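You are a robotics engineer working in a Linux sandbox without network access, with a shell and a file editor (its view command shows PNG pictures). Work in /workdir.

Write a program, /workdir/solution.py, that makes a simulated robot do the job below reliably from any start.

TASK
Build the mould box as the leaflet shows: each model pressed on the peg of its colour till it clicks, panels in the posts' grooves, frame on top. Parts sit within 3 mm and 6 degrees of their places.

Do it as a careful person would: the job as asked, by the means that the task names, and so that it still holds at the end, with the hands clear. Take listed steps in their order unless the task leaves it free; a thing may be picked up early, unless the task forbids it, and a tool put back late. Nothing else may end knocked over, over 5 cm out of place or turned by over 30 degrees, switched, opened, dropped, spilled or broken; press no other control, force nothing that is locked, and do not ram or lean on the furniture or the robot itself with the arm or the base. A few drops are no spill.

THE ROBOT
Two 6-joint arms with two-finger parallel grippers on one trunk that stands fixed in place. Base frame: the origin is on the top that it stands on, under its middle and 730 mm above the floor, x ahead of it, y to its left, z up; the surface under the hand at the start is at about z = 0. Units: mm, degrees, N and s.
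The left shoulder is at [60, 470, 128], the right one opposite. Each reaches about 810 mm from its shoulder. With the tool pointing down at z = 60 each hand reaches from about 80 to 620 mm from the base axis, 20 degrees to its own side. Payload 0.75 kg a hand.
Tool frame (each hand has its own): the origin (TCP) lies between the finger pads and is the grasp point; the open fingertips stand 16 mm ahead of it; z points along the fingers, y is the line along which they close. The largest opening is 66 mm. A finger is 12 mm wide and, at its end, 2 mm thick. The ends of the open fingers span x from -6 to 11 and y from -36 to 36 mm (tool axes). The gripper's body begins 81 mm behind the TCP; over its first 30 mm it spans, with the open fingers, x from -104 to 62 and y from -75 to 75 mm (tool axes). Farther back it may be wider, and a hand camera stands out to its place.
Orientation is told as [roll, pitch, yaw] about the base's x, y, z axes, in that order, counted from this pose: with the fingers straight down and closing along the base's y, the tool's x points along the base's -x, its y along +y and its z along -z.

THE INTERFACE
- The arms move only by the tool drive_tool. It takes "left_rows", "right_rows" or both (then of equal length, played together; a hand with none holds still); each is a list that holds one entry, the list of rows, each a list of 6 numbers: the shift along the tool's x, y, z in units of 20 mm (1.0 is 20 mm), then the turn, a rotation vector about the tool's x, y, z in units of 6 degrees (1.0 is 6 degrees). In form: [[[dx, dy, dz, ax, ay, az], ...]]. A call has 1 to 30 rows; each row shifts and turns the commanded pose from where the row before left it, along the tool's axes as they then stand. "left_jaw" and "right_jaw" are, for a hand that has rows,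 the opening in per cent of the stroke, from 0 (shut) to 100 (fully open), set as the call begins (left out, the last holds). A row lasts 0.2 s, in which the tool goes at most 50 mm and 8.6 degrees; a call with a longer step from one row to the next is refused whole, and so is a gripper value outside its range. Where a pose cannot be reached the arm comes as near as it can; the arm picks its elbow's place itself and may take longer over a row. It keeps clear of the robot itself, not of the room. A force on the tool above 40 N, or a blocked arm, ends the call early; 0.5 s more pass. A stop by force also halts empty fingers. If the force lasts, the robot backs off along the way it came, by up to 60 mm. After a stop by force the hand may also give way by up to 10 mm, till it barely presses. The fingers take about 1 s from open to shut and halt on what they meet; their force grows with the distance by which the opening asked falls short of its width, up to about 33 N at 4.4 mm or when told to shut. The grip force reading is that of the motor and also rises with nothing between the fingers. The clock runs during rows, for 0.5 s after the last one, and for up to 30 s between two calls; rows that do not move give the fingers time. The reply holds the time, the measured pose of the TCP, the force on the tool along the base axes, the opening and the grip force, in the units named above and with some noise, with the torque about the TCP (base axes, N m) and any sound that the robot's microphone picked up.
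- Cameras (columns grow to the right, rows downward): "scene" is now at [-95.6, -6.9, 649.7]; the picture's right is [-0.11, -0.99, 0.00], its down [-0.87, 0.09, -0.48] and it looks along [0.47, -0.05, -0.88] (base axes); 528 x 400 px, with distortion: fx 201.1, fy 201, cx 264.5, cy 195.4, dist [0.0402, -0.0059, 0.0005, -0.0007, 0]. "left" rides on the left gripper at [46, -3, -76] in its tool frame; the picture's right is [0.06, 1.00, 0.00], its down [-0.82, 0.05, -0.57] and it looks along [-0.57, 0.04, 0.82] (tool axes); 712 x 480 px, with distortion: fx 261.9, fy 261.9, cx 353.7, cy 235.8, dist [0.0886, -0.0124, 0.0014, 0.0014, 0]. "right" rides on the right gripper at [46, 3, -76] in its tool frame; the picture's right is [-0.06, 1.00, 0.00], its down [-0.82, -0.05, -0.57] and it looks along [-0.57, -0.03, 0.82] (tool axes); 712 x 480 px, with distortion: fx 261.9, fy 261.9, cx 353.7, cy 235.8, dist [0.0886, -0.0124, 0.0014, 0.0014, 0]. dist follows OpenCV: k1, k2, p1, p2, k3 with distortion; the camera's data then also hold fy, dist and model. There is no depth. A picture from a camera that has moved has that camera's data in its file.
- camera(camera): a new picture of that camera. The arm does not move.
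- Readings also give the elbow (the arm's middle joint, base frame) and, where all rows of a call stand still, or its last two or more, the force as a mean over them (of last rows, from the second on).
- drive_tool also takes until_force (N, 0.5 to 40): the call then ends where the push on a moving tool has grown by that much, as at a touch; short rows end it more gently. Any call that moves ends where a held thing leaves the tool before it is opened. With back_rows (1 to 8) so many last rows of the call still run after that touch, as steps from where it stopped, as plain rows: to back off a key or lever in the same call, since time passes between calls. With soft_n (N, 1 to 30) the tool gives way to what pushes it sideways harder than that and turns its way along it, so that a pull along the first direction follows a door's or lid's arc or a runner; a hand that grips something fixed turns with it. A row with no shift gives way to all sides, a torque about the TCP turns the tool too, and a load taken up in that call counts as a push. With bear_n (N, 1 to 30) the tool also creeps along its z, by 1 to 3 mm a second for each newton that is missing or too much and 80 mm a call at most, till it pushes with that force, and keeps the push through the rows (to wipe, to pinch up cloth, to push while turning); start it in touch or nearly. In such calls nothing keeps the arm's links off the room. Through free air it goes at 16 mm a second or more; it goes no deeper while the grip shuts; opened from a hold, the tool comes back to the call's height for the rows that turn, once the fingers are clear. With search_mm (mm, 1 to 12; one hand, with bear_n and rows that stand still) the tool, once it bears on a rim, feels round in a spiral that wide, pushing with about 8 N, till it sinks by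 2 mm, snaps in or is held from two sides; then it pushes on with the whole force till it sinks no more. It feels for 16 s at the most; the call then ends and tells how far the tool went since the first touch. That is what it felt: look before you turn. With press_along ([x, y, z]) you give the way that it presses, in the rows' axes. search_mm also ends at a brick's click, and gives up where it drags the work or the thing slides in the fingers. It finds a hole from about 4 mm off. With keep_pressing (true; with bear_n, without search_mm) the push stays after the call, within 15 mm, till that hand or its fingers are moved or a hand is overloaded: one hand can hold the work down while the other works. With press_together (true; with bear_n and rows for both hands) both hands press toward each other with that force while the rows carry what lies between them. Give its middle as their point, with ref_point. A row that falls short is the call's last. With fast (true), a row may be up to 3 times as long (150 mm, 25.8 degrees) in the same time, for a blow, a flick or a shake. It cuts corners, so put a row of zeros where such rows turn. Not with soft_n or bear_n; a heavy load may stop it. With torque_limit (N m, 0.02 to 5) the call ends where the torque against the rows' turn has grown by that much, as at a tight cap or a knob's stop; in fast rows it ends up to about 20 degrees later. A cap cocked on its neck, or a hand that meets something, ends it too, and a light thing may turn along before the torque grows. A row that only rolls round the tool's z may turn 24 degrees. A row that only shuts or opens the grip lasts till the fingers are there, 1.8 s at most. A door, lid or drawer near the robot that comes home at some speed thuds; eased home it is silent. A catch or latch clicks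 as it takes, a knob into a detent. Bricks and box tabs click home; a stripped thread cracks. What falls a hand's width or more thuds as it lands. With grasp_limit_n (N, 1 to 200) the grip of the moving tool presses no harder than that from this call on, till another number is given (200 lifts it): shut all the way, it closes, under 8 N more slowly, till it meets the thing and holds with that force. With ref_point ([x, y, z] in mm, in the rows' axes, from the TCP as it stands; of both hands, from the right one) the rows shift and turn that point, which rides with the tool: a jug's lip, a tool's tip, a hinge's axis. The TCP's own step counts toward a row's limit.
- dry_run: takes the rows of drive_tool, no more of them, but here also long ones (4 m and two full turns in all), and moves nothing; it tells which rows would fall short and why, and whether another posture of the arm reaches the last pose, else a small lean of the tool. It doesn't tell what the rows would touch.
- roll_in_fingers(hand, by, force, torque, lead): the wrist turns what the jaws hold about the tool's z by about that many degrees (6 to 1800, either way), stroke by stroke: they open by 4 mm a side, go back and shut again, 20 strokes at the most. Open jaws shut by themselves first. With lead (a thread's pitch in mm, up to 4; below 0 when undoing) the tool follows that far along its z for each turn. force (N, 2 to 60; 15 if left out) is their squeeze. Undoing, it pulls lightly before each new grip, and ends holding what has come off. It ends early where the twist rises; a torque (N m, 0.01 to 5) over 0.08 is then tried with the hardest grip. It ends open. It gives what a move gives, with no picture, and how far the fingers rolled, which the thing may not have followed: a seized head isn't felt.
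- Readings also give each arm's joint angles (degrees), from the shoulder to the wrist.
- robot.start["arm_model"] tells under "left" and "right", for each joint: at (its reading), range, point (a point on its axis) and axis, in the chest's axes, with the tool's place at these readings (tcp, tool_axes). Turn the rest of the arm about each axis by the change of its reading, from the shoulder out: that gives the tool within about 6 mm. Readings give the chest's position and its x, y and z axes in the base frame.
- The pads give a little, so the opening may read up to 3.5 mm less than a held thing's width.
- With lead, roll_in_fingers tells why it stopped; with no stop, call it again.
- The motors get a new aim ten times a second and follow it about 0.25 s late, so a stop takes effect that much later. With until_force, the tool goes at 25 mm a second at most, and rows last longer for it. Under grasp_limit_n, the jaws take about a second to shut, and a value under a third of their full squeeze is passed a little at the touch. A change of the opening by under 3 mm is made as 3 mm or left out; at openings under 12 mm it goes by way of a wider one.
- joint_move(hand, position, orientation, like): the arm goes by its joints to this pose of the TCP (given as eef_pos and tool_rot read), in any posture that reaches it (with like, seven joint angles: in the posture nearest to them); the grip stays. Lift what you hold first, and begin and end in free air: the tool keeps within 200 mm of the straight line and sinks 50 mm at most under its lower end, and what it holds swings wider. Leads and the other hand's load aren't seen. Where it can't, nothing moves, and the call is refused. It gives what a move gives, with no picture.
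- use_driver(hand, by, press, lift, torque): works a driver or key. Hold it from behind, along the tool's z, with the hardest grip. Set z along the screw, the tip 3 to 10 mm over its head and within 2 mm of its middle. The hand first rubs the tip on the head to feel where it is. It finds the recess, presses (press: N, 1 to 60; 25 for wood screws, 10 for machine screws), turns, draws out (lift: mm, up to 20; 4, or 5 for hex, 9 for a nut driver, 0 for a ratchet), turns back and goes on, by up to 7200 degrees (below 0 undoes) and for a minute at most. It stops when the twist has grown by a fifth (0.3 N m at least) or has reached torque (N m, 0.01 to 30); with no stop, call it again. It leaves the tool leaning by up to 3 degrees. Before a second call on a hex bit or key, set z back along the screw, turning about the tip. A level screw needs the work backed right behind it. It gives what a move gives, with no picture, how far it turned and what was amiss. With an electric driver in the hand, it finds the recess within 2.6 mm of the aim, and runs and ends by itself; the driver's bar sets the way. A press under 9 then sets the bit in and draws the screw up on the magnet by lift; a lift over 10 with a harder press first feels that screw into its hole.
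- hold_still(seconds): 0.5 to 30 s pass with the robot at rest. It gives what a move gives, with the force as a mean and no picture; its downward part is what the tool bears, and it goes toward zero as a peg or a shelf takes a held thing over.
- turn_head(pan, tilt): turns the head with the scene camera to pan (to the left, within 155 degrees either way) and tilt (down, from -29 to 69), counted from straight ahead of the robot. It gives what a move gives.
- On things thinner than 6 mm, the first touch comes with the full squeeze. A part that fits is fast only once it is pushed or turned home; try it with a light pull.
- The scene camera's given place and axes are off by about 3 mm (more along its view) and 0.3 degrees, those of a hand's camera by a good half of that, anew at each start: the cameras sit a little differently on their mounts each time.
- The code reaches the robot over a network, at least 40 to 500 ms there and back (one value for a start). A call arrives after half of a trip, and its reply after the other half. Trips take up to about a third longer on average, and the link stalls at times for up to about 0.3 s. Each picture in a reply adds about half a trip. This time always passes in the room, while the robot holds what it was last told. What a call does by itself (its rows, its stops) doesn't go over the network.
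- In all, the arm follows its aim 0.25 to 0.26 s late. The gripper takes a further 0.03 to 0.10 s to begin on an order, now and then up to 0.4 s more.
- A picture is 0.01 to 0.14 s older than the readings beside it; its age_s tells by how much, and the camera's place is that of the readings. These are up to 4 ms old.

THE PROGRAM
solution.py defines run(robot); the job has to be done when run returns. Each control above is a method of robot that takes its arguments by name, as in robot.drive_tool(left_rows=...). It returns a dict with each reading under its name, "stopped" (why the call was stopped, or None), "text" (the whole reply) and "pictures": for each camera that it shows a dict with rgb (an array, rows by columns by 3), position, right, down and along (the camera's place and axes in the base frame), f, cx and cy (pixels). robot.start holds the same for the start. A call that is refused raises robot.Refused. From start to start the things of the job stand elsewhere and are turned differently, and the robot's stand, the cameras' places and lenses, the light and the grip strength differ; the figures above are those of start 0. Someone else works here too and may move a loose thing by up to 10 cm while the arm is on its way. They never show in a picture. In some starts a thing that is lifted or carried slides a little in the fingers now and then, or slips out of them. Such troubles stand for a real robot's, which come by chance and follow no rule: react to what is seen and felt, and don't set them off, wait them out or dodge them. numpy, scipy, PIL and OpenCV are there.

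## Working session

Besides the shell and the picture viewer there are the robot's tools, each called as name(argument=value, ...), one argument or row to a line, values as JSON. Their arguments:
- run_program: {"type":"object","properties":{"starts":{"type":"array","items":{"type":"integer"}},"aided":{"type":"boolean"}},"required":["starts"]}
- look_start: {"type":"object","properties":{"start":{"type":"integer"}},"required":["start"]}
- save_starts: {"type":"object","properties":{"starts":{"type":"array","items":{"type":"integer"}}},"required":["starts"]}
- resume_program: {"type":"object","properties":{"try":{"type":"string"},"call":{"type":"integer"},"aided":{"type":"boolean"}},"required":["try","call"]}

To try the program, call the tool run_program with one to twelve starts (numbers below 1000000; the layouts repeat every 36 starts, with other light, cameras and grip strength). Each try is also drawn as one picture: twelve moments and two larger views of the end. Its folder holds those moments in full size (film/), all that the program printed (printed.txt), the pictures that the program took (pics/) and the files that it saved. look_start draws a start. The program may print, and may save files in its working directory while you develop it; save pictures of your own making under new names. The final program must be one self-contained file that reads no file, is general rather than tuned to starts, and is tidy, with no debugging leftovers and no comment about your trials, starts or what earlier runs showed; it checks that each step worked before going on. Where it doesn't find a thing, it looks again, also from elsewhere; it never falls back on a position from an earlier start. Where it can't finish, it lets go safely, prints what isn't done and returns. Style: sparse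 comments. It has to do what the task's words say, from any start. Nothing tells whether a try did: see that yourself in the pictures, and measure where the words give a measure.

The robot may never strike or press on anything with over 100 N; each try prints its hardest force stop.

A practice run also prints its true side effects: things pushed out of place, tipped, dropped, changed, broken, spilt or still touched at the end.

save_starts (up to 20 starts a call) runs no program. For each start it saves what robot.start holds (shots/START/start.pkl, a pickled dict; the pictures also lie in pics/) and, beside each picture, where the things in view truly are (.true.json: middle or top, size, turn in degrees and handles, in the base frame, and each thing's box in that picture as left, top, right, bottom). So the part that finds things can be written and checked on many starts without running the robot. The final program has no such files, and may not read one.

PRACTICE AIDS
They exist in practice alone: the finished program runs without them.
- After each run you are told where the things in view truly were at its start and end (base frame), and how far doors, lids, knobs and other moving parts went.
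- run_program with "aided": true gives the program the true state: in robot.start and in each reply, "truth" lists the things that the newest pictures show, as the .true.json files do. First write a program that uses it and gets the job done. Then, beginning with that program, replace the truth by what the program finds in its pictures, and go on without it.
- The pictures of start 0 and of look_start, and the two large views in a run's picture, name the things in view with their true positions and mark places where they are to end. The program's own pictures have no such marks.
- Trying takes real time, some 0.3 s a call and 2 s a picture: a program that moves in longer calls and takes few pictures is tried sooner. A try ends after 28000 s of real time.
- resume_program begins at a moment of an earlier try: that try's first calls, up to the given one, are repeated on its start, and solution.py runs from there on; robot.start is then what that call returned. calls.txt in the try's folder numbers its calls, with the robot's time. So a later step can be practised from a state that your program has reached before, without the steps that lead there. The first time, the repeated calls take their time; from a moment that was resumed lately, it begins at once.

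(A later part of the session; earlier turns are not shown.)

run_program(
  starts=[3,5,6,7,8,9,10,11,12,13,14,15],
  aided=true,
)

```text
start 3: the program ran to its end; ended at 211 s after 62 calls; force stops 0; side effects: none; picture: runs/020_start3/film.png
truly, at the start (base frame, mm): mould base middle [326.0, -18.0, 12.0], turned -15.0 degrees; corner post middle [223.0, 230.0, 36.0], turned 135.0 degrees; corner post middle [165.0, -78.0, 36.0], turned 128.0 degrees; corner post middle [150.0, 213.0, 36.0], turned 68.0 degrees; corner post middle [263.0, 293.0, 36.0], turned -28.0 degrees; short side panel middle [302.0, 186.0, 34.0], turned -73.0 degrees; short side panel middle [336.0, 197.0, 34.0], turned -73.0 degrees; long side panel middle [371.0, 208.0, 34.0], turned -73.0 degrees; long side panel middle [405.0, 219.0, 34.0], turned -73.0 degrees; tie frame middle [408.0, -265.0, 6.0], turned -105.0 degrees; model buoy middle [126.0, -183.0, 13.0], turned 117.0 degrees; model cask middle [156.0, -376.0, 11.0], turned 123.0 degrees; model capstan middle [284.0, -275.0, 12.0], turned 91.0 degrees; slotted block middle [354.0, 202.0, 11.0], turned -73.0 degrees; mould box leaflet middle [617.0, 1.0, 133.0], turned -89.0 degrees; silicone tub middle [650.0, -370.0, 65.0], turned -90.0 degrees
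truly, at the end (base frame, mm): mould base middle [326.0, -18.0, 12.0], turned -15.0 degrees; corner post middle [223.0, 230.0, 36.0], turned 135.0 degrees; corner post middle [165.0, -78.0, 36.0], turned 128.0 degrees; corner post middle [150.0, 213.0, 36.0], turned 68.0 degrees; corner post middle [263.0, 293.0, 36.0], turned -28.0 degrees; short side panel middle [302.0, 186.0, 34.0], turned -73.0 degrees; short side panel middle [336.0, 197.0, 34.0], turned -73.0 degrees; long side panel middle [371.0, 208.0, 34.0], turned -73.0 degrees; long side panel middle [405.0, 219.0, 34.0], turned -73.0 degrees; tie frame middle [408.0, -265.0, 6.0], turned -105.0 degrees; model buoy middle [126.0, -183.0, 13.0], turned 117.0 degrees; model cask middle [156.0, -376.0, 11.0], turned 123.0 degrees; model capstan middle [284.0, -275.0, 12.0], turned 91.0 degrees; lamp mast middle [335.0, 490.0, 27.0], turned -90.0 degrees; tug funnel middle [320.0, 565.0, 20.0], turned -90.0 degrees; wheelhouse roof middle [245.0, 475.0, 9.0], turned -100.0 degrees
the right arm can't get there
the right arm can't get there
the right arm can't get there
no way to bring the cask to its place
no way to bring the cask to its place
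stopped early
calls 62 sim 210.7 real 267 cpu 45

start 5: the program ran to its end; ended at 1241 s after 579 calls; force stops 0; side effects: mould frame is still touched; picture: runs/020_start5/film.png
truly, at the start (base frame, mm): mould base middle [208.0, -80.0, 12.0], turned 73.0 degrees; corner post middle [239.0, 69.0, 36.0], turned 168.0 degrees; corner post middle [27.0, 82.0, 36.0], turned 84.0 degrees; corner post middle [249.0, 321.0, 36.0], turned -59.0 degrees; corner post middle [168.0, 91.0, 36.0], turned -79.0 degrees; short side panel middle [269.0, 172.0, 34.0], turned -90.0 degrees; short side panel middle [305.0, 172.0, 34.0], turned -90.0 degrees; long side panel middle [341.0, 172.0, 34.0], turned -90.0 degrees; long side panel middle [377.0, 172.0, 34.0], turned -90.0 degrees; tie frame middle [291.0, -425.0, 6.0], turned 151.0 degrees; model buoy middle [367.0, -269.0, 13.0], turned 33.0 degrees; model cask middle [145.0, -274.0, 11.0], turned 60.0 degrees; model capstan middle [295.0, -238.0, 12.0], turned -77.0 degrees; slotted block middle [323.0, 172.0, 11.0], turned -90.0 degrees; mould box leaflet middle [549.0, -58.0, 133.0], turned -93.0 degrees; silicone tub middle [600.0, -420.0, 65.0], turned -90.0 degrees
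truly, at the end (base frame, mm): mould base middle [208.0, -80.0, 12.0], turned 73.0 degrees; corner post middle [236.0, -162.0, 42.0], turned -107.0 degrees; corner post middle [140.0, -132.0, 42.0], turned 163.0 degrees; corner post middle [277.0, -28.0, 42.0], turned -17.0 degrees; corner post middle [180.0, 2.0, 42.0], turned 73.0 degrees; short side panel middle [188.0, -147.0, 42.0], turned 163.0 degrees; short side panel middle [228.0, -13.0, 42.0], turned 163.0 degrees; long side panel middle [256.0, -94.0, 42.0], turned 73.0 degrees; long side panel middle [160.0, -65.0, 42.0], turned 73.0 degrees; tie frame middle [212.0, -64.0, 99.0], turned 74.0 degrees; model buoy middle [197.0, -117.0, 36.0], turned -175.0 degrees; model cask middle [208.0, -80.0, 34.0], turned -143.0 degrees; model capstan middle [219.0, -44.0, 34.0], turned 14.0 degrees; tug funnel middle [340.0, 510.0, 20.0], turned -90.0 degrees; tug funnel middle [270.0, 515.0, 20.0], turned -90.0 degrees; lamp mast middle [285.0, 440.0, 27.0], turned -90.0 degrees
the frame has moved
the frame won't go into its place
the frame won't go into its place
the frame won't go into its place
the frame won't go into its place
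stopped early
calls 579 sim 1241.3 real 1770 cpu 118

start 6: the program ran to its end; ended at 882 s after 364 calls; force stops 0; side effects: none; picture: runs/020_start6/film.png
truly, at the start (base frame, mm): mould base middle [332.0, -46.0, 12.0], turned -19.0 degrees; corner post middle [16.0, 213.0, 36.0], turned -69.0 degrees; corner post middle [434.0, 265.0, 36.0], turned -69.0 degrees; corner post middle [188.0, 203.0, 36.0], turned 58.0 degrees; corner post middle [209.0, 263.0, 36.0], turned 79.0 degrees; short side panel middle [265.0, 211.0, 34.0], turned -88.0 degrees; short side panel middle [301.0, 212.0, 34.0], turned -88.0 degrees; long side panel middle [337.0, 214.0, 34.0], turned -88.0 degrees; long side panel middle [373.0, 215.0, 34.0], turned -88.0 degrees; tie frame middle [321.0, -298.0, 6.0], turned 137.0 degrees; model buoy middle [99.0, -211.0, 13.0], turned 19.0 degrees; model cask middle [23.0, -193.0, 11.0], turned -172.0 degrees; model capstan middle [138.0, -132.0, 12.0], turned -84.0 degrees; slotted block middle [319.0, 213.0, 11.0], turned -88.0 degrees; mould box leaflet middle [565.0, -4.0, 133.0], turned -91.0 degrees; silicone tub middle [600.0, -320.0, 65.0], turned -90.0 degrees
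truly, at the end (base frame, mm): mould base middle [332.0, -46.0, 12.0], turned -19.0 degrees; corner post middle [414.0, -20.0, 42.0], turned -19.0 degrees; corner post middle [282.0, 24.0, 42.0], turned 72.0 degrees; corner post middle [382.0, -116.0, 42.0], turned -108.0 degrees; corner post middle [250.0, -71.0, 42.0], turned 161.0 degrees; short side panel middle [398.0, -67.0, 42.0], turned 71.0 degrees; short side panel middle [266.0, -24.0, 42.0], turned 72.0 degrees; long side panel middle [316.0, -94.0, 42.0], turned -19.0 degrees; long side panel middle [348.0, 2.0, 42.0], turned -18.0 degrees; tie frame middle [331.0, -46.0, 74.0], turned 162.0 degrees; model buoy middle [296.0, -34.0, 36.0], turned 148.0 degrees; model cask middle [332.0, -46.0, 34.0], turned 146.0 degrees; model capstan middle [368.0, -58.0, 34.0], turned -79.0 degrees; lamp mast middle [285.0, 540.0, 27.0], turned -90.0 degrees; anchor windlass middle [365.0, 535.0, 12.0], turned -104.0 degrees; wheelhouse roof middle [195.0, 525.0, 9.0], turned -100.0 degrees
calls 364 sim 881.9 real 1066 cpu 63

start 7: the program ran to its end; ended at 336 s after 112 calls; force stops 0; side effects: mould capstan is still touched; picture: runs/020_start7/film.png
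truly, at the start (base frame, mm): mould base middle [350.0, -122.0, 12.0], turned -16.0 degrees; corner post middle [410.0, 342.0, 36.0], turned -65.0 degrees; corner post middle [551.0, 263.0, 36.0], turned -79.0 degrees; corner post middle [214.0, 214.0, 36.0], turned 117.0 degrees; corner post middle [376.0, 79.0, 36.0], turned 87.0 degrees; short side panel middle [302.0, 233.0, 34.0], turned -108.0 degrees; short side panel middle [337.0, 222.0, 34.0], turned -108.0 degrees; long side panel middle [371.0, 211.0, 34.0], turned -108.0 degrees; long side panel middle [405.0, 199.0, 34.0], turned -108.0 degrees; tie frame middle [353.0, -400.0, 6.0], turned 100.0 degrees; model buoy middle [241.0, -277.0, 13.0], turned 178.0 degrees; model cask middle [164.0, -213.0, 11.0], turned -36.0 degrees; model capstan middle [147.0, -16.0, 12.0], turned 43.0 degrees; slotted block middle [354.0, 216.0, 11.0], turned -108.0 degrees; mould box leaflet middle [599.0, -95.0, 133.0], turned -91.0 degrees; silicone tub middle [650.0, -370.0, 65.0], turned -90.0 degrees
truly, at the end (base frame, mm): mould base middle [350.0, -122.0, 12.0], turned -16.0 degrees; corner post middle [410.0, 342.0, 36.0], turned -65.0 degrees; corner post middle [551.0, 263.0, 36.0], turned -79.0 degrees; corner post middle [214.0, 214.0, 36.0], turned 117.0 degrees; short side panel middle [302.0, 233.0, 34.0], turned -108.0 degrees; long side panel middle [371.0, 211.0, 34.0], turned -108.0 degrees; long side panel middle [405.0, 199.0, 34.0], turned -108.0 degrees; tie frame middle [353.0, -400.0, 6.0], turned 100.0 degrees; model buoy middle [313.0, -111.0, 36.0], turned 110.0 degrees; model cask middle [350.0, -122.0, 34.0], turned 166.0 degrees; model capstan middle [386.0, -133.0, 53.0], turned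 137.0 degrees; mould box leaflet middle [599.0, -95.0, 133.0], turned -91.0 degrees; slotted block middle [354.0, 216.0, 11.0], turned -108.0 degrees; silicone tub middle [650.0, -370.0, 65.0], turned -90.0 degrees; silicone tub middle [650.0, -470.0, 65.0], turned -90.0 degrees
the capstan sits badly in the fingers
the capstan sits badly in the fingers
the capstan sits badly in the fingers
the capstan sits badly in the fingers
the capstan sits badly in the fingers
stopped early
calls 112 sim 334.9 real 395 cpu 33

start 8: the program ran to its end; ended at 1006 s after 414 calls; force stops 0; side effects: none; picture: runs/020_start8/film.png
truly, at the start (base frame, mm): mould base middle [341.0, -43.0, 12.0], turned -168.0 degrees; corner post middle [212.0, -219.0, 36.0], turned -86.0 degrees; corner post middle [251.0, 90.0, 36.0], turned 32.0 degrees; corner post middle [90.0, 236.0, 36.0], turned 5.0 degrees; corner post middle [302.0, 114.0, 36.0], turned -13.0 degrees; short side panel middle [224.0, 237.0, 34.0], turned -80.0 degrees; short side panel middle [260.0, 243.0, 34.0], turned -80.0 degrees; long side panel middle [295.0, 249.0, 34.0], turned -80.0 degrees; long side panel middle [331.0, 255.0, 34.0], turned -80.0 degrees; tie frame middle [345.0, -251.0, 6.0], turned 95.0 degrees; model buoy middle [88.0, -260.0, 13.0], turned -103.0 degrees; model cask middle [159.0, -185.0, 11.0], turned 25.0 degrees; model capstan middle [162.0, 68.0, 12.0], turned -175.0 degrees; slotted block middle [278.0, 246.0, 11.0], turned -80.0 degrees; mould box leaflet middle [569.0, -10.0, 133.0], turned -90.0 degrees; model paint pot middle [612.0, 356.0, 24.0], turned -78.0 degrees
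truly, at the end (base frame, mm): mould base middle [341.0, -42.0, 12.0], turned -168.0 degrees; corner post middle [262.0, -7.0, 42.0], turned 102.0 degrees; corner post middle [420.0, -76.0, 42.0], turned -78.0 degrees; corner post middle [399.0, 22.0, 42.0], turned 12.0 degrees; corner post middle [283.0, -106.0, 42.0], turned -168.0 degrees; short side panel middle [273.0, -57.0, 42.0], turned 102.0 degrees; short side panel middle [410.0, -27.0, 42.0], turned 102.0 degrees; long side panel middle [352.0, -91.0, 42.0], turned -167.0 degrees; long side panel middle [331.0, 7.0, 42.0], turned -168.0 degrees; tie frame middle [341.0, -42.0, 74.0], turned -168.0 degrees; model buoy middle [378.0, -34.0, 36.0], turned 168.0 degrees; model cask middle [341.0, -42.0, 34.0], turned 130.0 degrees; model capstan middle [304.0, -50.0, 34.0], turned 176.0 degrees; lamp mast middle [285.0, 540.0, 27.0], turned -90.0 degrees; anchor windlass middle [365.0, 535.0, 12.0], turned -104.0 degrees; wheelhouse roof middle [195.0, 525.0, 9.0], turned -100.0 degrees
calls 414 sim 1006.4 real 1235 cpu 83

start 9: the program ran to its end; ended at 269 s after 95 calls; force stops 0; side effects: none; picture: runs/020_start9/film.png
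truly, at the start (base frame, mm): mould base middle [216.0, -69.0, 12.0], turned 81.0 degrees; corner post middle [410.0, 149.0, 36.0], turned 88.0 degrees; corner post middle [375.0, -20.0, 36.0], turned -7.0 degrees; corner post middle [394.0, 328.0, 36.0], turned 111.0 degrees; corner post middle [59.0, 60.0, 36.0], turned 154.0 degrees; short side panel middle [249.0, 180.0, 34.0], turned -90.0 degrees; short side panel middle [285.0, 180.0, 34.0], turned -90.0 degrees; long side panel middle [321.0, 180.0, 34.0], turned -90.0 degrees; long side panel middle [357.0, 180.0, 34.0], turned -90.0 degrees; tie frame middle [375.0, -334.0, 6.0], turned 6.0 degrees; model buoy middle [207.0, -325.0, 13.0], turned 38.0 degrees; model cask middle [402.0, -171.0, 11.0], turned 48.0 degrees; model capstan middle [217.0, -425.0, 12.0], turned 88.0 degrees; slotted block middle [303.0, 180.0, 11.0], turned -90.0 degrees; mould box leaflet middle [569.0, -10.0, 133.0], turned -90.0 degrees; silicone tub middle [600.0, -320.0, 65.0], turned -90.0 degrees
truly, at the end (base frame, mm): mould base middle [216.0, -69.0, 12.0], turned 81.0 degrees; corner post middle [410.0, 149.0, 36.0], turned 88.0 degrees; corner post middle [375.0, -20.0, 36.0], turned -7.0 degrees; corner post middle [394.0, 328.0, 36.0], turned 111.0 degrees; corner post middle [59.0, 60.0, 36.0], turned 154.0 degrees; short side panel middle [249.0, 180.0, 34.0], turned -90.0 degrees; short side panel middle [285.0, 180.0, 34.0], turned -90.0 degrees; long side panel middle [321.0, 180.0, 34.0], turned -90.0 degrees; long side panel middle [357.0, 180.0, 34.0], turned -90.0 degrees; tie frame middle [375.0, -334.0, 6.0], turned 6.0 degrees; model buoy middle [210.0, -107.0, 36.0], turned -69.0 degrees;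 model cask middle [216.0, -69.0, 34.0], turned -162.0 degrees; model capstan middle [217.0, -425.0, 12.0], turned 88.0 degrees; lamp mast middle [285.0, 540.0, 27.0], turned -90.0 degrees; anchor windlass middle [365.0, 535.0, 12.0], turned -104.0 degrees; tug funnel middle [340.0, 610.0, 20.0], turned -90.0 degrees
no free way for the arm
no free way for the arm
no free way for the arm
no free way for the arm
no free way for the arm
stopped early
calls 95 sim 268.3 real 343 cpu 31

start 10: the program ran to its end; ended at 1397 s after 601 calls; force stops 0; side effects: mould wall is still touched; picture: runs/020_start10/film.png
truly, at the start (base frame, mm): mould base middle [359.0, -146.0, 12.0], turned -145.0 degrees; corner post middle [203.0, -82.0, 36.0], turned -31.0 degrees; corner post middle [190.0, 302.0, 36.0], turned 65.0 degrees; corner post middle [93.0, -4.0, 36.0], turned 39.0 degrees; corner post middle [443.0, 229.0, 36.0], turned -173.0 degrees; short side panel middle [284.0, 218.0, 34.0], turned -98.0 degrees; short side panel middle [320.0, 213.0, 34.0], turned -98.0 degrees; long side panel middle [356.0, 208.0, 34.0], turned -98.0 degrees; long side panel middle [391.0, 204.0, 34.0], turned -98.0 degrees; tie frame middle [272.0, -377.0, 6.0], turned -177.0 degrees; model buoy middle [107.0, -234.0, 13.0], turned -154.0 degrees; model cask middle [150.0, -170.0, 11.0], turned 155.0 degrees; model capstan middle [261.0, 107.0, 12.0], turned -175.0 degrees; slotted block middle [338.0, 211.0, 11.0], turned -98.0 degrees; mould box leaflet middle [603.0, -90.0, 133.0], turned -93.0 degrees; silicone tub middle [650.0, -370.0, 65.0], turned -90.0 degrees
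truly, at the end (base frame, mm): mould base middle [357.0, -147.0, 12.0], turned -145.0 degrees; corner post middle [443.0, -147.0, 42.0], turned -55.0 degrees; corner post middle [385.0, -65.0, 42.0], turned 35.0 degrees; corner post middle [328.0, -228.0, 42.0], turned -55.0 degrees; corner post middle [271.0, -146.0, 42.0], turned 126.0 degrees; short side panel middle [285.0, 218.0, 34.0], turned -98.0 degrees; short side panel middle [320.0, 213.0, 34.0], turned -98.0 degrees; long side panel middle [328.0, -105.0, 42.0], turned 35.0 degrees; long side panel middle [388.0, -185.0, 112.0], turned -144.0 degrees; tie frame middle [272.0, -377.0, 6.0], turned -177.0 degrees; model buoy middle [388.0, -125.0, 36.0], turned -143.0 degrees; model cask middle [357.0, -147.0, 34.0], turned -98.0 degrees; model capstan middle [326.0, -169.0, 34.0], turned 170.0 degrees; lamp mast middle [335.0, 490.0, 27.0], turned -90.0 degrees; tug funnel middle [320.0, 565.0, 20.0], turned -90.0 degrees; wheelhouse roof middle [245.0, 475.0, 9.0], turned -100.0 degrees
the post won't go into its place
the long panel won't go into its place
the long panel won't go into its place
the long panel won't go into its place
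the long panel won't go into its place
stopped early
calls 601 sim 1397.0 real 1939 cpu 116

start 11: the program ran to its end; ended at 938 s after 393 calls; force stops 0; side effects: none; picture: runs/020_start11/film.png
truly, at the start (base frame, mm): mould base middle [387.0, 50.0, 12.0], turned 7.0 degrees; corner post middle [319.0, -97.0, 36.0], turned 32.0 degrees; corner post middle [144.0, -104.0, 36.0], turned 74.0 degrees; corner post middle [42.0, 132.0, 36.0], turned 105.0 degrees; corner post middle [122.0, 285.0, 36.0], turned 99.0 degrees; short side panel middle [219.0, 237.0, 34.0], turned -63.0 degrees; short side panel middle [251.0, 253.0, 34.0], turned -63.0 degrees; long side panel middle [283.0, 269.0, 34.0], turned -63.0 degrees; long side panel middle [315.0, 285.0, 34.0], turned -63.0 degrees; tie frame middle [373.0, -292.0, 6.0], turned -111.0 degrees; model buoy middle [416.0, -103.0, 13.0], turned -86.0 degrees; model cask middle [315.0, -161.0, 11.0], turned 180.0 degrees; model capstan middle [214.0, 53.0, 12.0], turned -51.0 degrees; slotted block middle [267.0, 261.0, 11.0], turned -63.0 degrees; mould box leaflet middle [616.0, 1.0, 133.0], turned -89.0 degrees; lamp mast middle [335.0, 540.0, 27.0], turned -90.0 degrees
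truly, at the end (base frame, mm): mould base middle [385.0, 47.0, 12.0], turned 7.0 degrees; corner post middle [460.0, 5.0, 42.0], turned -83.0 degrees; corner post middle [309.0, 88.0, 42.0], turned 97.0 degrees; corner post middle [320.0, -11.0, 42.0], turned -173.0 degrees; corner post middle [448.0, 104.0, 42.0], turned 7.0 degrees; short side panel middle [455.0, 55.0, 42.0], turned -83.0 degrees; short side panel middle [315.0, 38.0, 42.0], turned 96.0 degrees; long side panel middle [390.0, -3.0, 42.0], turned 7.0 degrees; long side panel middle [379.0, 96.0, 42.0], turned 7.0 degrees; tie frame middle [385.0, 46.0, 74.0], turned 7.0 degrees; model buoy middle [347.0, 42.0, 36.0], turned -154.0 degrees; model cask middle [385.0, 47.0, 34.0], turned -156.0 degrees; model capstan middle [422.0, 51.0, 34.0], turned -173.0 degrees; lamp mast middle [335.0, 540.0, 27.0], turned -90.0 degrees; wheelhouse roof middle [245.0, 525.0, 9.0], turned -100.0 degrees; tug funnel middle [320.0, 615.0, 20.0], turned -90.0 degrees
the short panel sits badly in the fingers
calls 393 sim 938.2 real 1189 cpu 71

start 12: the program ran to its end; ended at 885 s after 384 calls; force stops 0; side effects: none; picture: runs/020_start12/film.png
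truly, at the start (base frame, mm): mould base middle [317.0, -99.0, 12.0], turned 87.0 degrees; corner post middle [139.0, -64.0, 36.0], turned 79.0 degrees; corner post middle [268.0, 211.0, 36.0], turned -108.0 degrees; corner post middle [177.0, 88.0, 36.0], turned 91.0 degrees; corner post middle [163.0, 28.0, 36.0], turned -27.0 degrees; short side panel middle [344.0, 134.0, 34.0], turned -115.0 degrees; short side panel middle [377.0, 119.0, 34.0], turned -115.0 degrees; long side panel middle [409.0, 104.0, 34.0], turned -115.0 degrees; long side panel middle [442.0, 89.0, 34.0], turned -115.0 degrees; tie frame middle [236.0, -428.0, 6.0], turned -59.0 degrees; model buoy middle [434.0, -194.0, 13.0], turned 9.0 degrees; model cask middle [190.0, -137.0, 11.0], turned 155.0 degrees; model capstan middle [445.0, -16.0, 12.0], turned 118.0 degrees; slotted block middle [393.0, 111.0, 11.0], turned -115.0 degrees; mould box leaflet middle [617.0, -56.0, 133.0], turned -91.0 degrees; silicone tub middle [650.0, -370.0, 65.0], turned -90.0 degrees
truly, at the end (base frame, mm): mould base middle [317.0, -99.0, 12.0], turned 87.0 degrees; corner post middle [370.0, -31.0, 42.0], turned -2.0 degrees; corner post middle [270.0, -27.0, 42.0], turned 87.0 degrees; corner post middle [365.0, -172.0, 42.0], turned -92.0 degrees; corner post middle [264.0, -167.0, 42.0], turned 178.0 degrees; short side panel middle [321.0, -29.0, 42.0], turned 178.0 degrees; short side panel middle [315.0, -169.0, 42.0], turned 178.0 degrees; long side panel middle [267.0, -98.0, 42.0], turned 87.0 degrees; long side panel middle [367.0, -102.0, 42.0], turned -92.0 degrees; tie frame middle [317.0, -99.0, 74.0], turned 88.0 degrees; model buoy middle [316.0, -137.0, 36.0], turned -22.0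 degrees; model cask middle [317.0, -99.0, 34.0], turned 117.0 degrees; model capstan middle [319.0, -61.0, 34.0], turned 118.0 degrees; lamp mast middle [335.0, 490.0, 27.0], turned -90.0 degrees; wheelhouse roof middle [245.0, 475.0, 9.0], turned -100.0 degrees; tug funnel middle [320.0, 565.0, 20.0], turned -90.0 degrees
the post has moved
calls 384 sim 885.4 real 1082 cpu 80

start 13: the program ran to its end; ended at 380 s after 141 calls; force stops 0; side effects: none; picture: runs/020_start13/film.png
truly, at the start (base frame, mm): mould base middle [201.0, 39.0, 12.0], turned -117.0 degrees; corner post middle [399.0, 7.0, 36.0], turned 124.0 degrees; corner post middle [442.0, 251.0, 36.0], turned -162.0 degrees; corner post middle [394.0, 349.0, 36.0], turned -43.0 degrees; corner post middle [427.0, 155.0, 36.0], turned 50.0 degrees; short side panel middle [270.0, 228.0, 34.0], turned -83.0 degrees; short side panel middle [306.0, 233.0, 34.0], turned -83.0 degrees; long side panel middle [341.0, 237.0, 34.0], turned -83.0 degrees; long side panel middle [377.0, 241.0, 34.0], turned -83.0 degrees; tie frame middle [275.0, -210.0, 6.0], turned 92.0 degrees; model buoy middle [139.0, -243.0, 13.0], turned -154.0 degrees; model cask middle [414.0, -251.0, 11.0], turned 155.0 degrees; model capstan middle [88.0, -309.0, 12.0], turned -12.0 degrees; slotted block middle [323.0, 235.0, 11.0], turned -83.0 degrees; mould box leaflet middle [578.0, -19.0, 133.0], turned -94.0 degrees; model paint pot middle [662.0, 356.0, 24.0], turned -78.0 degrees
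truly, at the end (base frame, mm): mould base middle [201.0, 38.0, 12.0], turned -117.0 degrees; corner post middle [399.0, 7.0, 36.0], turned 124.0 degrees; corner post middle [442.0, 251.0, 36.0], turned -162.0 degrees; corner post middle [394.0, 349.0, 36.0], turned -43.0 degrees; corner post middle [427.0, 155.0, 36.0], turned 50.0 degrees; short side panel middle [270.0, 228.0, 34.0], turned -83.0 degrees; short side panel middle [306.0, 233.0, 34.0], turned -83.0 degrees; long side panel middle [341.0, 237.0, 34.0], turned -83.0 degrees; long side panel middle [377.0, 241.0, 34.0], turned -83.0 degrees; tie frame middle [275.0, -210.0, 6.0], turned 92.0 degrees; model buoy middle [218.0, 72.0, 36.0], turned -127.0 degrees; model cask middle [201.0, 38.0, 34.0], turned -50.0 degrees; model capstan middle [88.0, -309.0, 12.0], turned -12.0 degrees; lamp mast middle [335.0, 540.0, 27.0], turned -90.0 degrees; wheelhouse roof middle [245.0, 525.0, 9.0], turned -100.0 degrees; anchor windlass middle [415.0, 535.0, 12.0], turned -104.0 degrees
the right arm can't get there
the right arm can't get there
the right arm can't get there
the right arm can't get there
the right arm can't get there
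stopped early
calls 141 sim 379.9 real 453 cpu 54

start 14: the program ran to its end; ended at 786 s after 330 calls; force stops 0; side effects: none; picture: runs/020_start14/film.png
truly, at the start (base frame, mm): mould base middle [361.0, -26.0, 12.0], turned 90.0 degrees; corner post middle [219.0, 42.0, 36.0], turned 77.0 degrees; corner post middle [153.0, 263.0, 36.0], turned -140.0 degrees; corner post middle [453.0, 139.0, 36.0], turned -115.0 degrees; corner post middle [343.0, 350.0, 36.0], turned -130.0 degrees; short side panel middle [295.0, 199.0, 34.0], turned -91.0 degrees; short side panel middle [331.0, 198.0, 34.0], turned -91.0 degrees; long side panel middle [367.0, 198.0, 34.0], turned -91.0 degrees; long side panel middle [403.0, 197.0, 34.0], turned -91.0 degrees; tie frame middle [332.0, -281.0, 6.0], turned -172.0 degrees; model buoy middle [235.0, -166.0, 13.0], turned 22.0 degrees; model cask middle [125.0, -14.0, 11.0], turned 60.0 degrees; model capstan middle [99.0, -252.0, 12.0], turned -99.0 degrees; slotted block middle [349.0, 198.0, 11.0], turned -91.0 degrees; mould box leaflet middle [605.0, -90.0, 133.0], turned -90.0 degrees; model paint pot middle [662.0, 306.0, 24.0], turned -78.0 degrees
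truly, at the end (base frame, mm): mould base middle [361.0, -26.0, 12.0], turned 90.0 degrees; corner post middle [411.0, -96.0, 42.0], turned -89.0 degrees; corner post middle [311.0, 44.0, 42.0], turned 90.0 degrees; corner post middle [311.0, -96.0, 42.0], turned -180.0 degrees; corner post middle [411.0, 44.0, 42.0], turned 0.0 degrees; short side panel middle [360.0, 45.0, 42.0], turned -180.0 degrees; short side panel middle [140.0, 82.0, 3.0], turned -90.0 degrees; long side panel middle [311.0, -27.0, 42.0], turned 91.0 degrees; long side panel middle [411.0, -27.0, 42.0], turned 90.0 degrees; tie frame middle [332.0, -281.0, 6.0], turned -172.0 degrees; model buoy middle [361.0, -64.0, 36.0], turned -61.0 degrees; model cask middle [361.0, -26.0, 34.0], turned -158.0 degrees; model capstan middle [361.0, 12.0, 35.0], turned -70.0 degrees; slotted block middle [350.0, 198.0, 11.0], turned -91.0 degrees; silicone tub middle [650.0, -470.0, 65.0], turned -90.0 degrees; silicone tub middle [650.0, -370.0, 65.0], turned -90.0 degrees
no way to bring the short panel to its place
no way to bring the short panel to its place
no way to bring the short panel to its place
no way to bring the short panel to its place
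no way to bring the short panel to its place
stopped early
calls 330 sim 785.8 real 922 cpu 65

start 15: the program ran to its end; ended at 840 s after 326 calls; force stops 0; side effects: none; picture: runs/020_start15/film.png
truly, at the start (base frame, mm): mould base middle [298.0, -27.0, 12.0], turned 95.0 degrees; corner post middle [220.0, 363.0, 36.0], turned -178.0 degrees; corner post middle [48.0, 284.0, 36.0], turned -80.0 degrees; corner post middle [94.0, -18.0, 36.0], turned 88.0 degrees; corner post middle [175.0, 79.0, 36.0], turned 177.0 degrees; short side panel middle [319.0, 201.0, 34.0], turned -88.0 degrees; short side panel middle [355.0, 203.0, 34.0], turned -88.0 degrees; long side panel middle [391.0, 204.0, 34.0], turned -88.0 degrees; long side panel middle [427.0, 205.0, 34.0], turned -88.0 degrees; tie frame middle [87.0, -223.0, 6.0], turned 166.0 degrees; model buoy middle [159.0, -96.0, 13.0], turned -51.0 degrees; model cask middle [373.0, -236.0, 11.0], turned 115.0 degrees; model capstan middle [242.0, -413.0, 12.0], turned -50.0 degrees; slotted block middle [373.0, 203.0, 11.0], turned -88.0 degrees; mould box leaflet middle [543.0, -96.0, 133.0], turned -89.0 degrees; silicone tub middle [600.0, -370.0, 65.0], turned -90.0 degrees
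truly, at the end (base frame, mm): mould base middle [297.0, -27.0, 12.0], turned 94.0 degrees; corner post middle [342.0, 47.0, 42.0], turned 4.0 degrees; corner post middle [242.0, 39.0, 42.0], turned 94.0 degrees; corner post middle [253.0, -101.0, 42.0], turned -176.0 degrees; corner post middle [353.0, -93.0, 42.0], turned -86.0 degrees; short side panel middle [303.0, -97.0, 42.0], turned -176.0 degrees; short side panel middle [292.0, 43.0, 42.0], turned -176.0 degrees; long side panel middle [347.0, -23.0, 42.0], turned 95.0 degrees; long side panel middle [247.0, -31.0, 42.0], turned -86.0 degrees; tie frame middle [298.0, -28.0, 74.0], turned 94.0 degrees; model buoy middle [300.0, -65.0, 36.0], turned -54.0 degrees; model cask middle [297.0, -27.0, 34.0], turned -89.0 degrees; model capstan middle [294.0, 11.0, 34.0], turned 171.0 degrees; lamp mast middle [285.0, 490.0, 27.0], turned -90.0 degrees; anchor windlass middle [365.0, 485.0, 12.0], turned -104.0 degrees; tug funnel middle [340.0, 560.0, 20.0], turned -90.0 degrees
calls 326 sim 840.3 real 956 cpu 67
```

```bash
cd /workdir; cat dev/lg.sh; for s in 3 9 13; do echo "=== $s"; grep -vE '^\s+[0-9]+\s+[0-9.]+\s+\. short' runs/020_start$s/log.txt | grep -E 'plan|TROUBLE|out of reach|==' | cut -c1-330 | tail -22; done
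```

```text
#!/bin/bash
# lg.sh RUN [from [to]] : brief log
awk -v a=${2:-42} -v b=${3:-99999} '$1>=a && $1<=b' /workdir/runs/$1/log.txt | grep -v '   \. ' | grep -v 'fit [0-9]* base' | grep -v ' spots ' | sed -e 's/  */ /g' -e 's/\[ /[/g' -e 's/ False//' | cut -c1-${W:-130}
=== 3
  43  138.0 == cask
  46  149.1 plan cask 8.98 1 None [ 237.85 -187.85    8.7 ] lean 33.93 31.00
  50  166.1    . r 6 [ 155.1 -363.2   43.6] F [-0.2  1.3  4.3] w 38.90  right hand out of reach, approached as far as the arm can: row 2 (row 2: the arm would meet the robot's body; short by 11.0 mm and 0.0 degrees)
  51  166.9 !! TROUBLE Unreachable the right arm can't get there
  51  166.9 == cask
  51  166.9 plan cask inf 1 0 [327.33 -18.34  16.18] lean 79.28 0.00
  51  166.9 plan cask 8.70 1 None [ 250.   -182.82    8.7 ] lean 30.74 31.00
  55  183.0    . r 6 [ 138.1 -352.1   31.9] F [-0.2  1.4  5. ] w 23.00  right hand out of reach, approached as far as the arm can: row 2 (row 2: the arm would meet the robot's body; short by 4.0 mm and 0.0 degrees)
  56  183.8 !! TROUBLE Unreachable the right arm can't get there
  56  183.8 == cask
  56  183.8 plan cask inf 1 0 [327.33 -18.34  16.18] lean 79.27 0.00
  56  183.8 plan cask 10.92 1 None [ 272.82 -200.      8.7 ] lean 57.15 56.00
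  61  209.9    . r 6 [ 151.2 -366.8   24.2] F [-0.8  4.7  4.1] w 31.10  right hand out of reach, approached as far as the arm can: row 3 (row 3: the arm would meet the robot's body; short by 4.0 mm and 0.0 degrees)
  62  210.7 !! TROUBLE Unreachable the right arm can't get there
  62  210.7 == cask
  62  210.7 plan cask inf 1 0 [327.33 -18.34  16.18] lean 79.59 0.00
  62  210.7 plan cask inf 1 0 [327.33 -18.34  16.18] lean 79.59 0.00
  62  210.7 !! TROUBLE Trouble no way to bring the cask to its place
  62  210.7 == cask
  62  210.7 plan cask inf 1 0 [327.33 -18.34  16.18] lean 79.59 0.00
  62  210.7 plan cask inf 1 0 [327.33 -18.34  16.18] lean 79.59 0.00
  62  210.7 !! TROUBLE Trouble no way to bring the cask to its place
=== 9
  40  138.5 == cask
  43  151.1 plan cask 1.64 1 0 [220.67 -69.1   16.31] lean 27.07 52.00
  54  180.8 == cask
  67  201.3 == buoy
  71  212.3 plan buoy 2.20 1 0 [ 212.92 -105.07   16.  ] lean 38.01 52.00
  79  237.4 == buoy
  92  258.3 == capstan
  95  268.3 plan capstan 3.39 1 0 [225.77 -29.37  16.  ] lean 40.84 52.00
  95  268.3 !! TROUBLE Trouble no free way for the arm
  95  268.3 == capstan
  95  268.3 plan capstan 3.39 1 0 [225.77 -29.37  16.  ] lean 40.84 52.00
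  95  268.3 !! TROUBLE Trouble no free way for the arm
  95  268.3 == capstan
  95  268.3 plan capstan 3.39 1 0 [225.77 -29.37  16.  ] lean 40.84 52.00
  95  268.3 !! TROUBLE Trouble no free way for the arm
  95  268.3 == capstan
  95  268.3 plan capstan 3.39 1 0 [225.77 -29.37  16.  ] lean 40.84 52.00
  95  268.3 !! TROUBLE Trouble no free way for the arm
  95  268.3 == capstan
  95  268.3 plan capstan 3.39 1 0 [225.77 -29.37  16.  ] lean 40.84 52.00
  95  268.3 !! TROUBLE Trouble no free way for the arm
=== 13
  91  243.7 plan buoy 4.29 1 0 [216.47  71.26  16.  ] lean 52.03 38.00
 103  277.2 == buoy
 115  294.0 == capstan
 119  304.6 plan capstan 3.21 1 0 [180.91   3.84  16.  ] lean 40.96 52.00
 123  316.1    . r 6 [ 107.8 -313.    41.6] F [ 1.6 -1.   3.5] w 38.50  right hand out of reach, approached as far as the arm can: row 1 (row 1: the arm would meet the robot's body; short by 9.0 mm and 1.0 degrees)
 124  316.9 !! TROUBLE Unreachable the right arm can't get there
 124  316.9 == capstan
 124  316.9 plan capstan 3.24 1 0 [180.91   3.84  16.  ] lean 47.92 45.00
 126  327.5    . r 45 [ 105.6 -314.7   45.6] F [1.3 0.1 4.9] w 38.50  right hand out of reach, approached as far as the arm can: row 12 (row 12: the arm would meet the robot's body; short by 6.0 mm and 0.0 degrees)
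 127  328.3 !! TROUBLE Unreachable the right arm can't get there
 127  328.3 == capstan
 127  328.3 plan capstan 9.47 1 None [ 147.73 -160.     12.88] lean 32.92 33.00
 130  340.5    . r 6 [  89.8 -312.8   36.6] F [1.1 0.2 4.6] w 38.50  right hand out of reach, approached as far as the arm can: row 2 (row 2: the arm would meet the robot's body; short by 7.0 mm and 0.0 degrees)
 131  341.3 !! TROUBLE Unreachable the right arm can't get there
 131  341.3 == capstan
 131  341.3 plan capstan 9.78 1 None [ 147.73 -160.     12.88] lean 42.00 42.00
 135  359.9    . r 6 [  65.9 -306.4   31.7] F [-1.9  0.6  5.2] w 38.50  right hand out of reach, approached as far as the arm can: row 3 (row 3: the arm would meet the robot's body; short by 6.0 mm and 0.0 degrees)
 136  360.7 !! TROUBLE Unreachable the right arm can't get there
 136  360.7 == capstan
 136  360.7 plan capstan 9.95 1 None [  72.27 -160.     12.88] lean 42.24 42.00
 140  379.1    . r 6 [  61.1 -304.7   25.2] F [-1.7  0.5  5. ] w 38.50  right hand out of reach, approached as far as the arm can: row 3 (row 3: the arm would meet the robot's body; short by 6.0 mm and 0.0 degrees)
 141  379.9 !! TROUBLE Unreachable the right arm can't get there
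```

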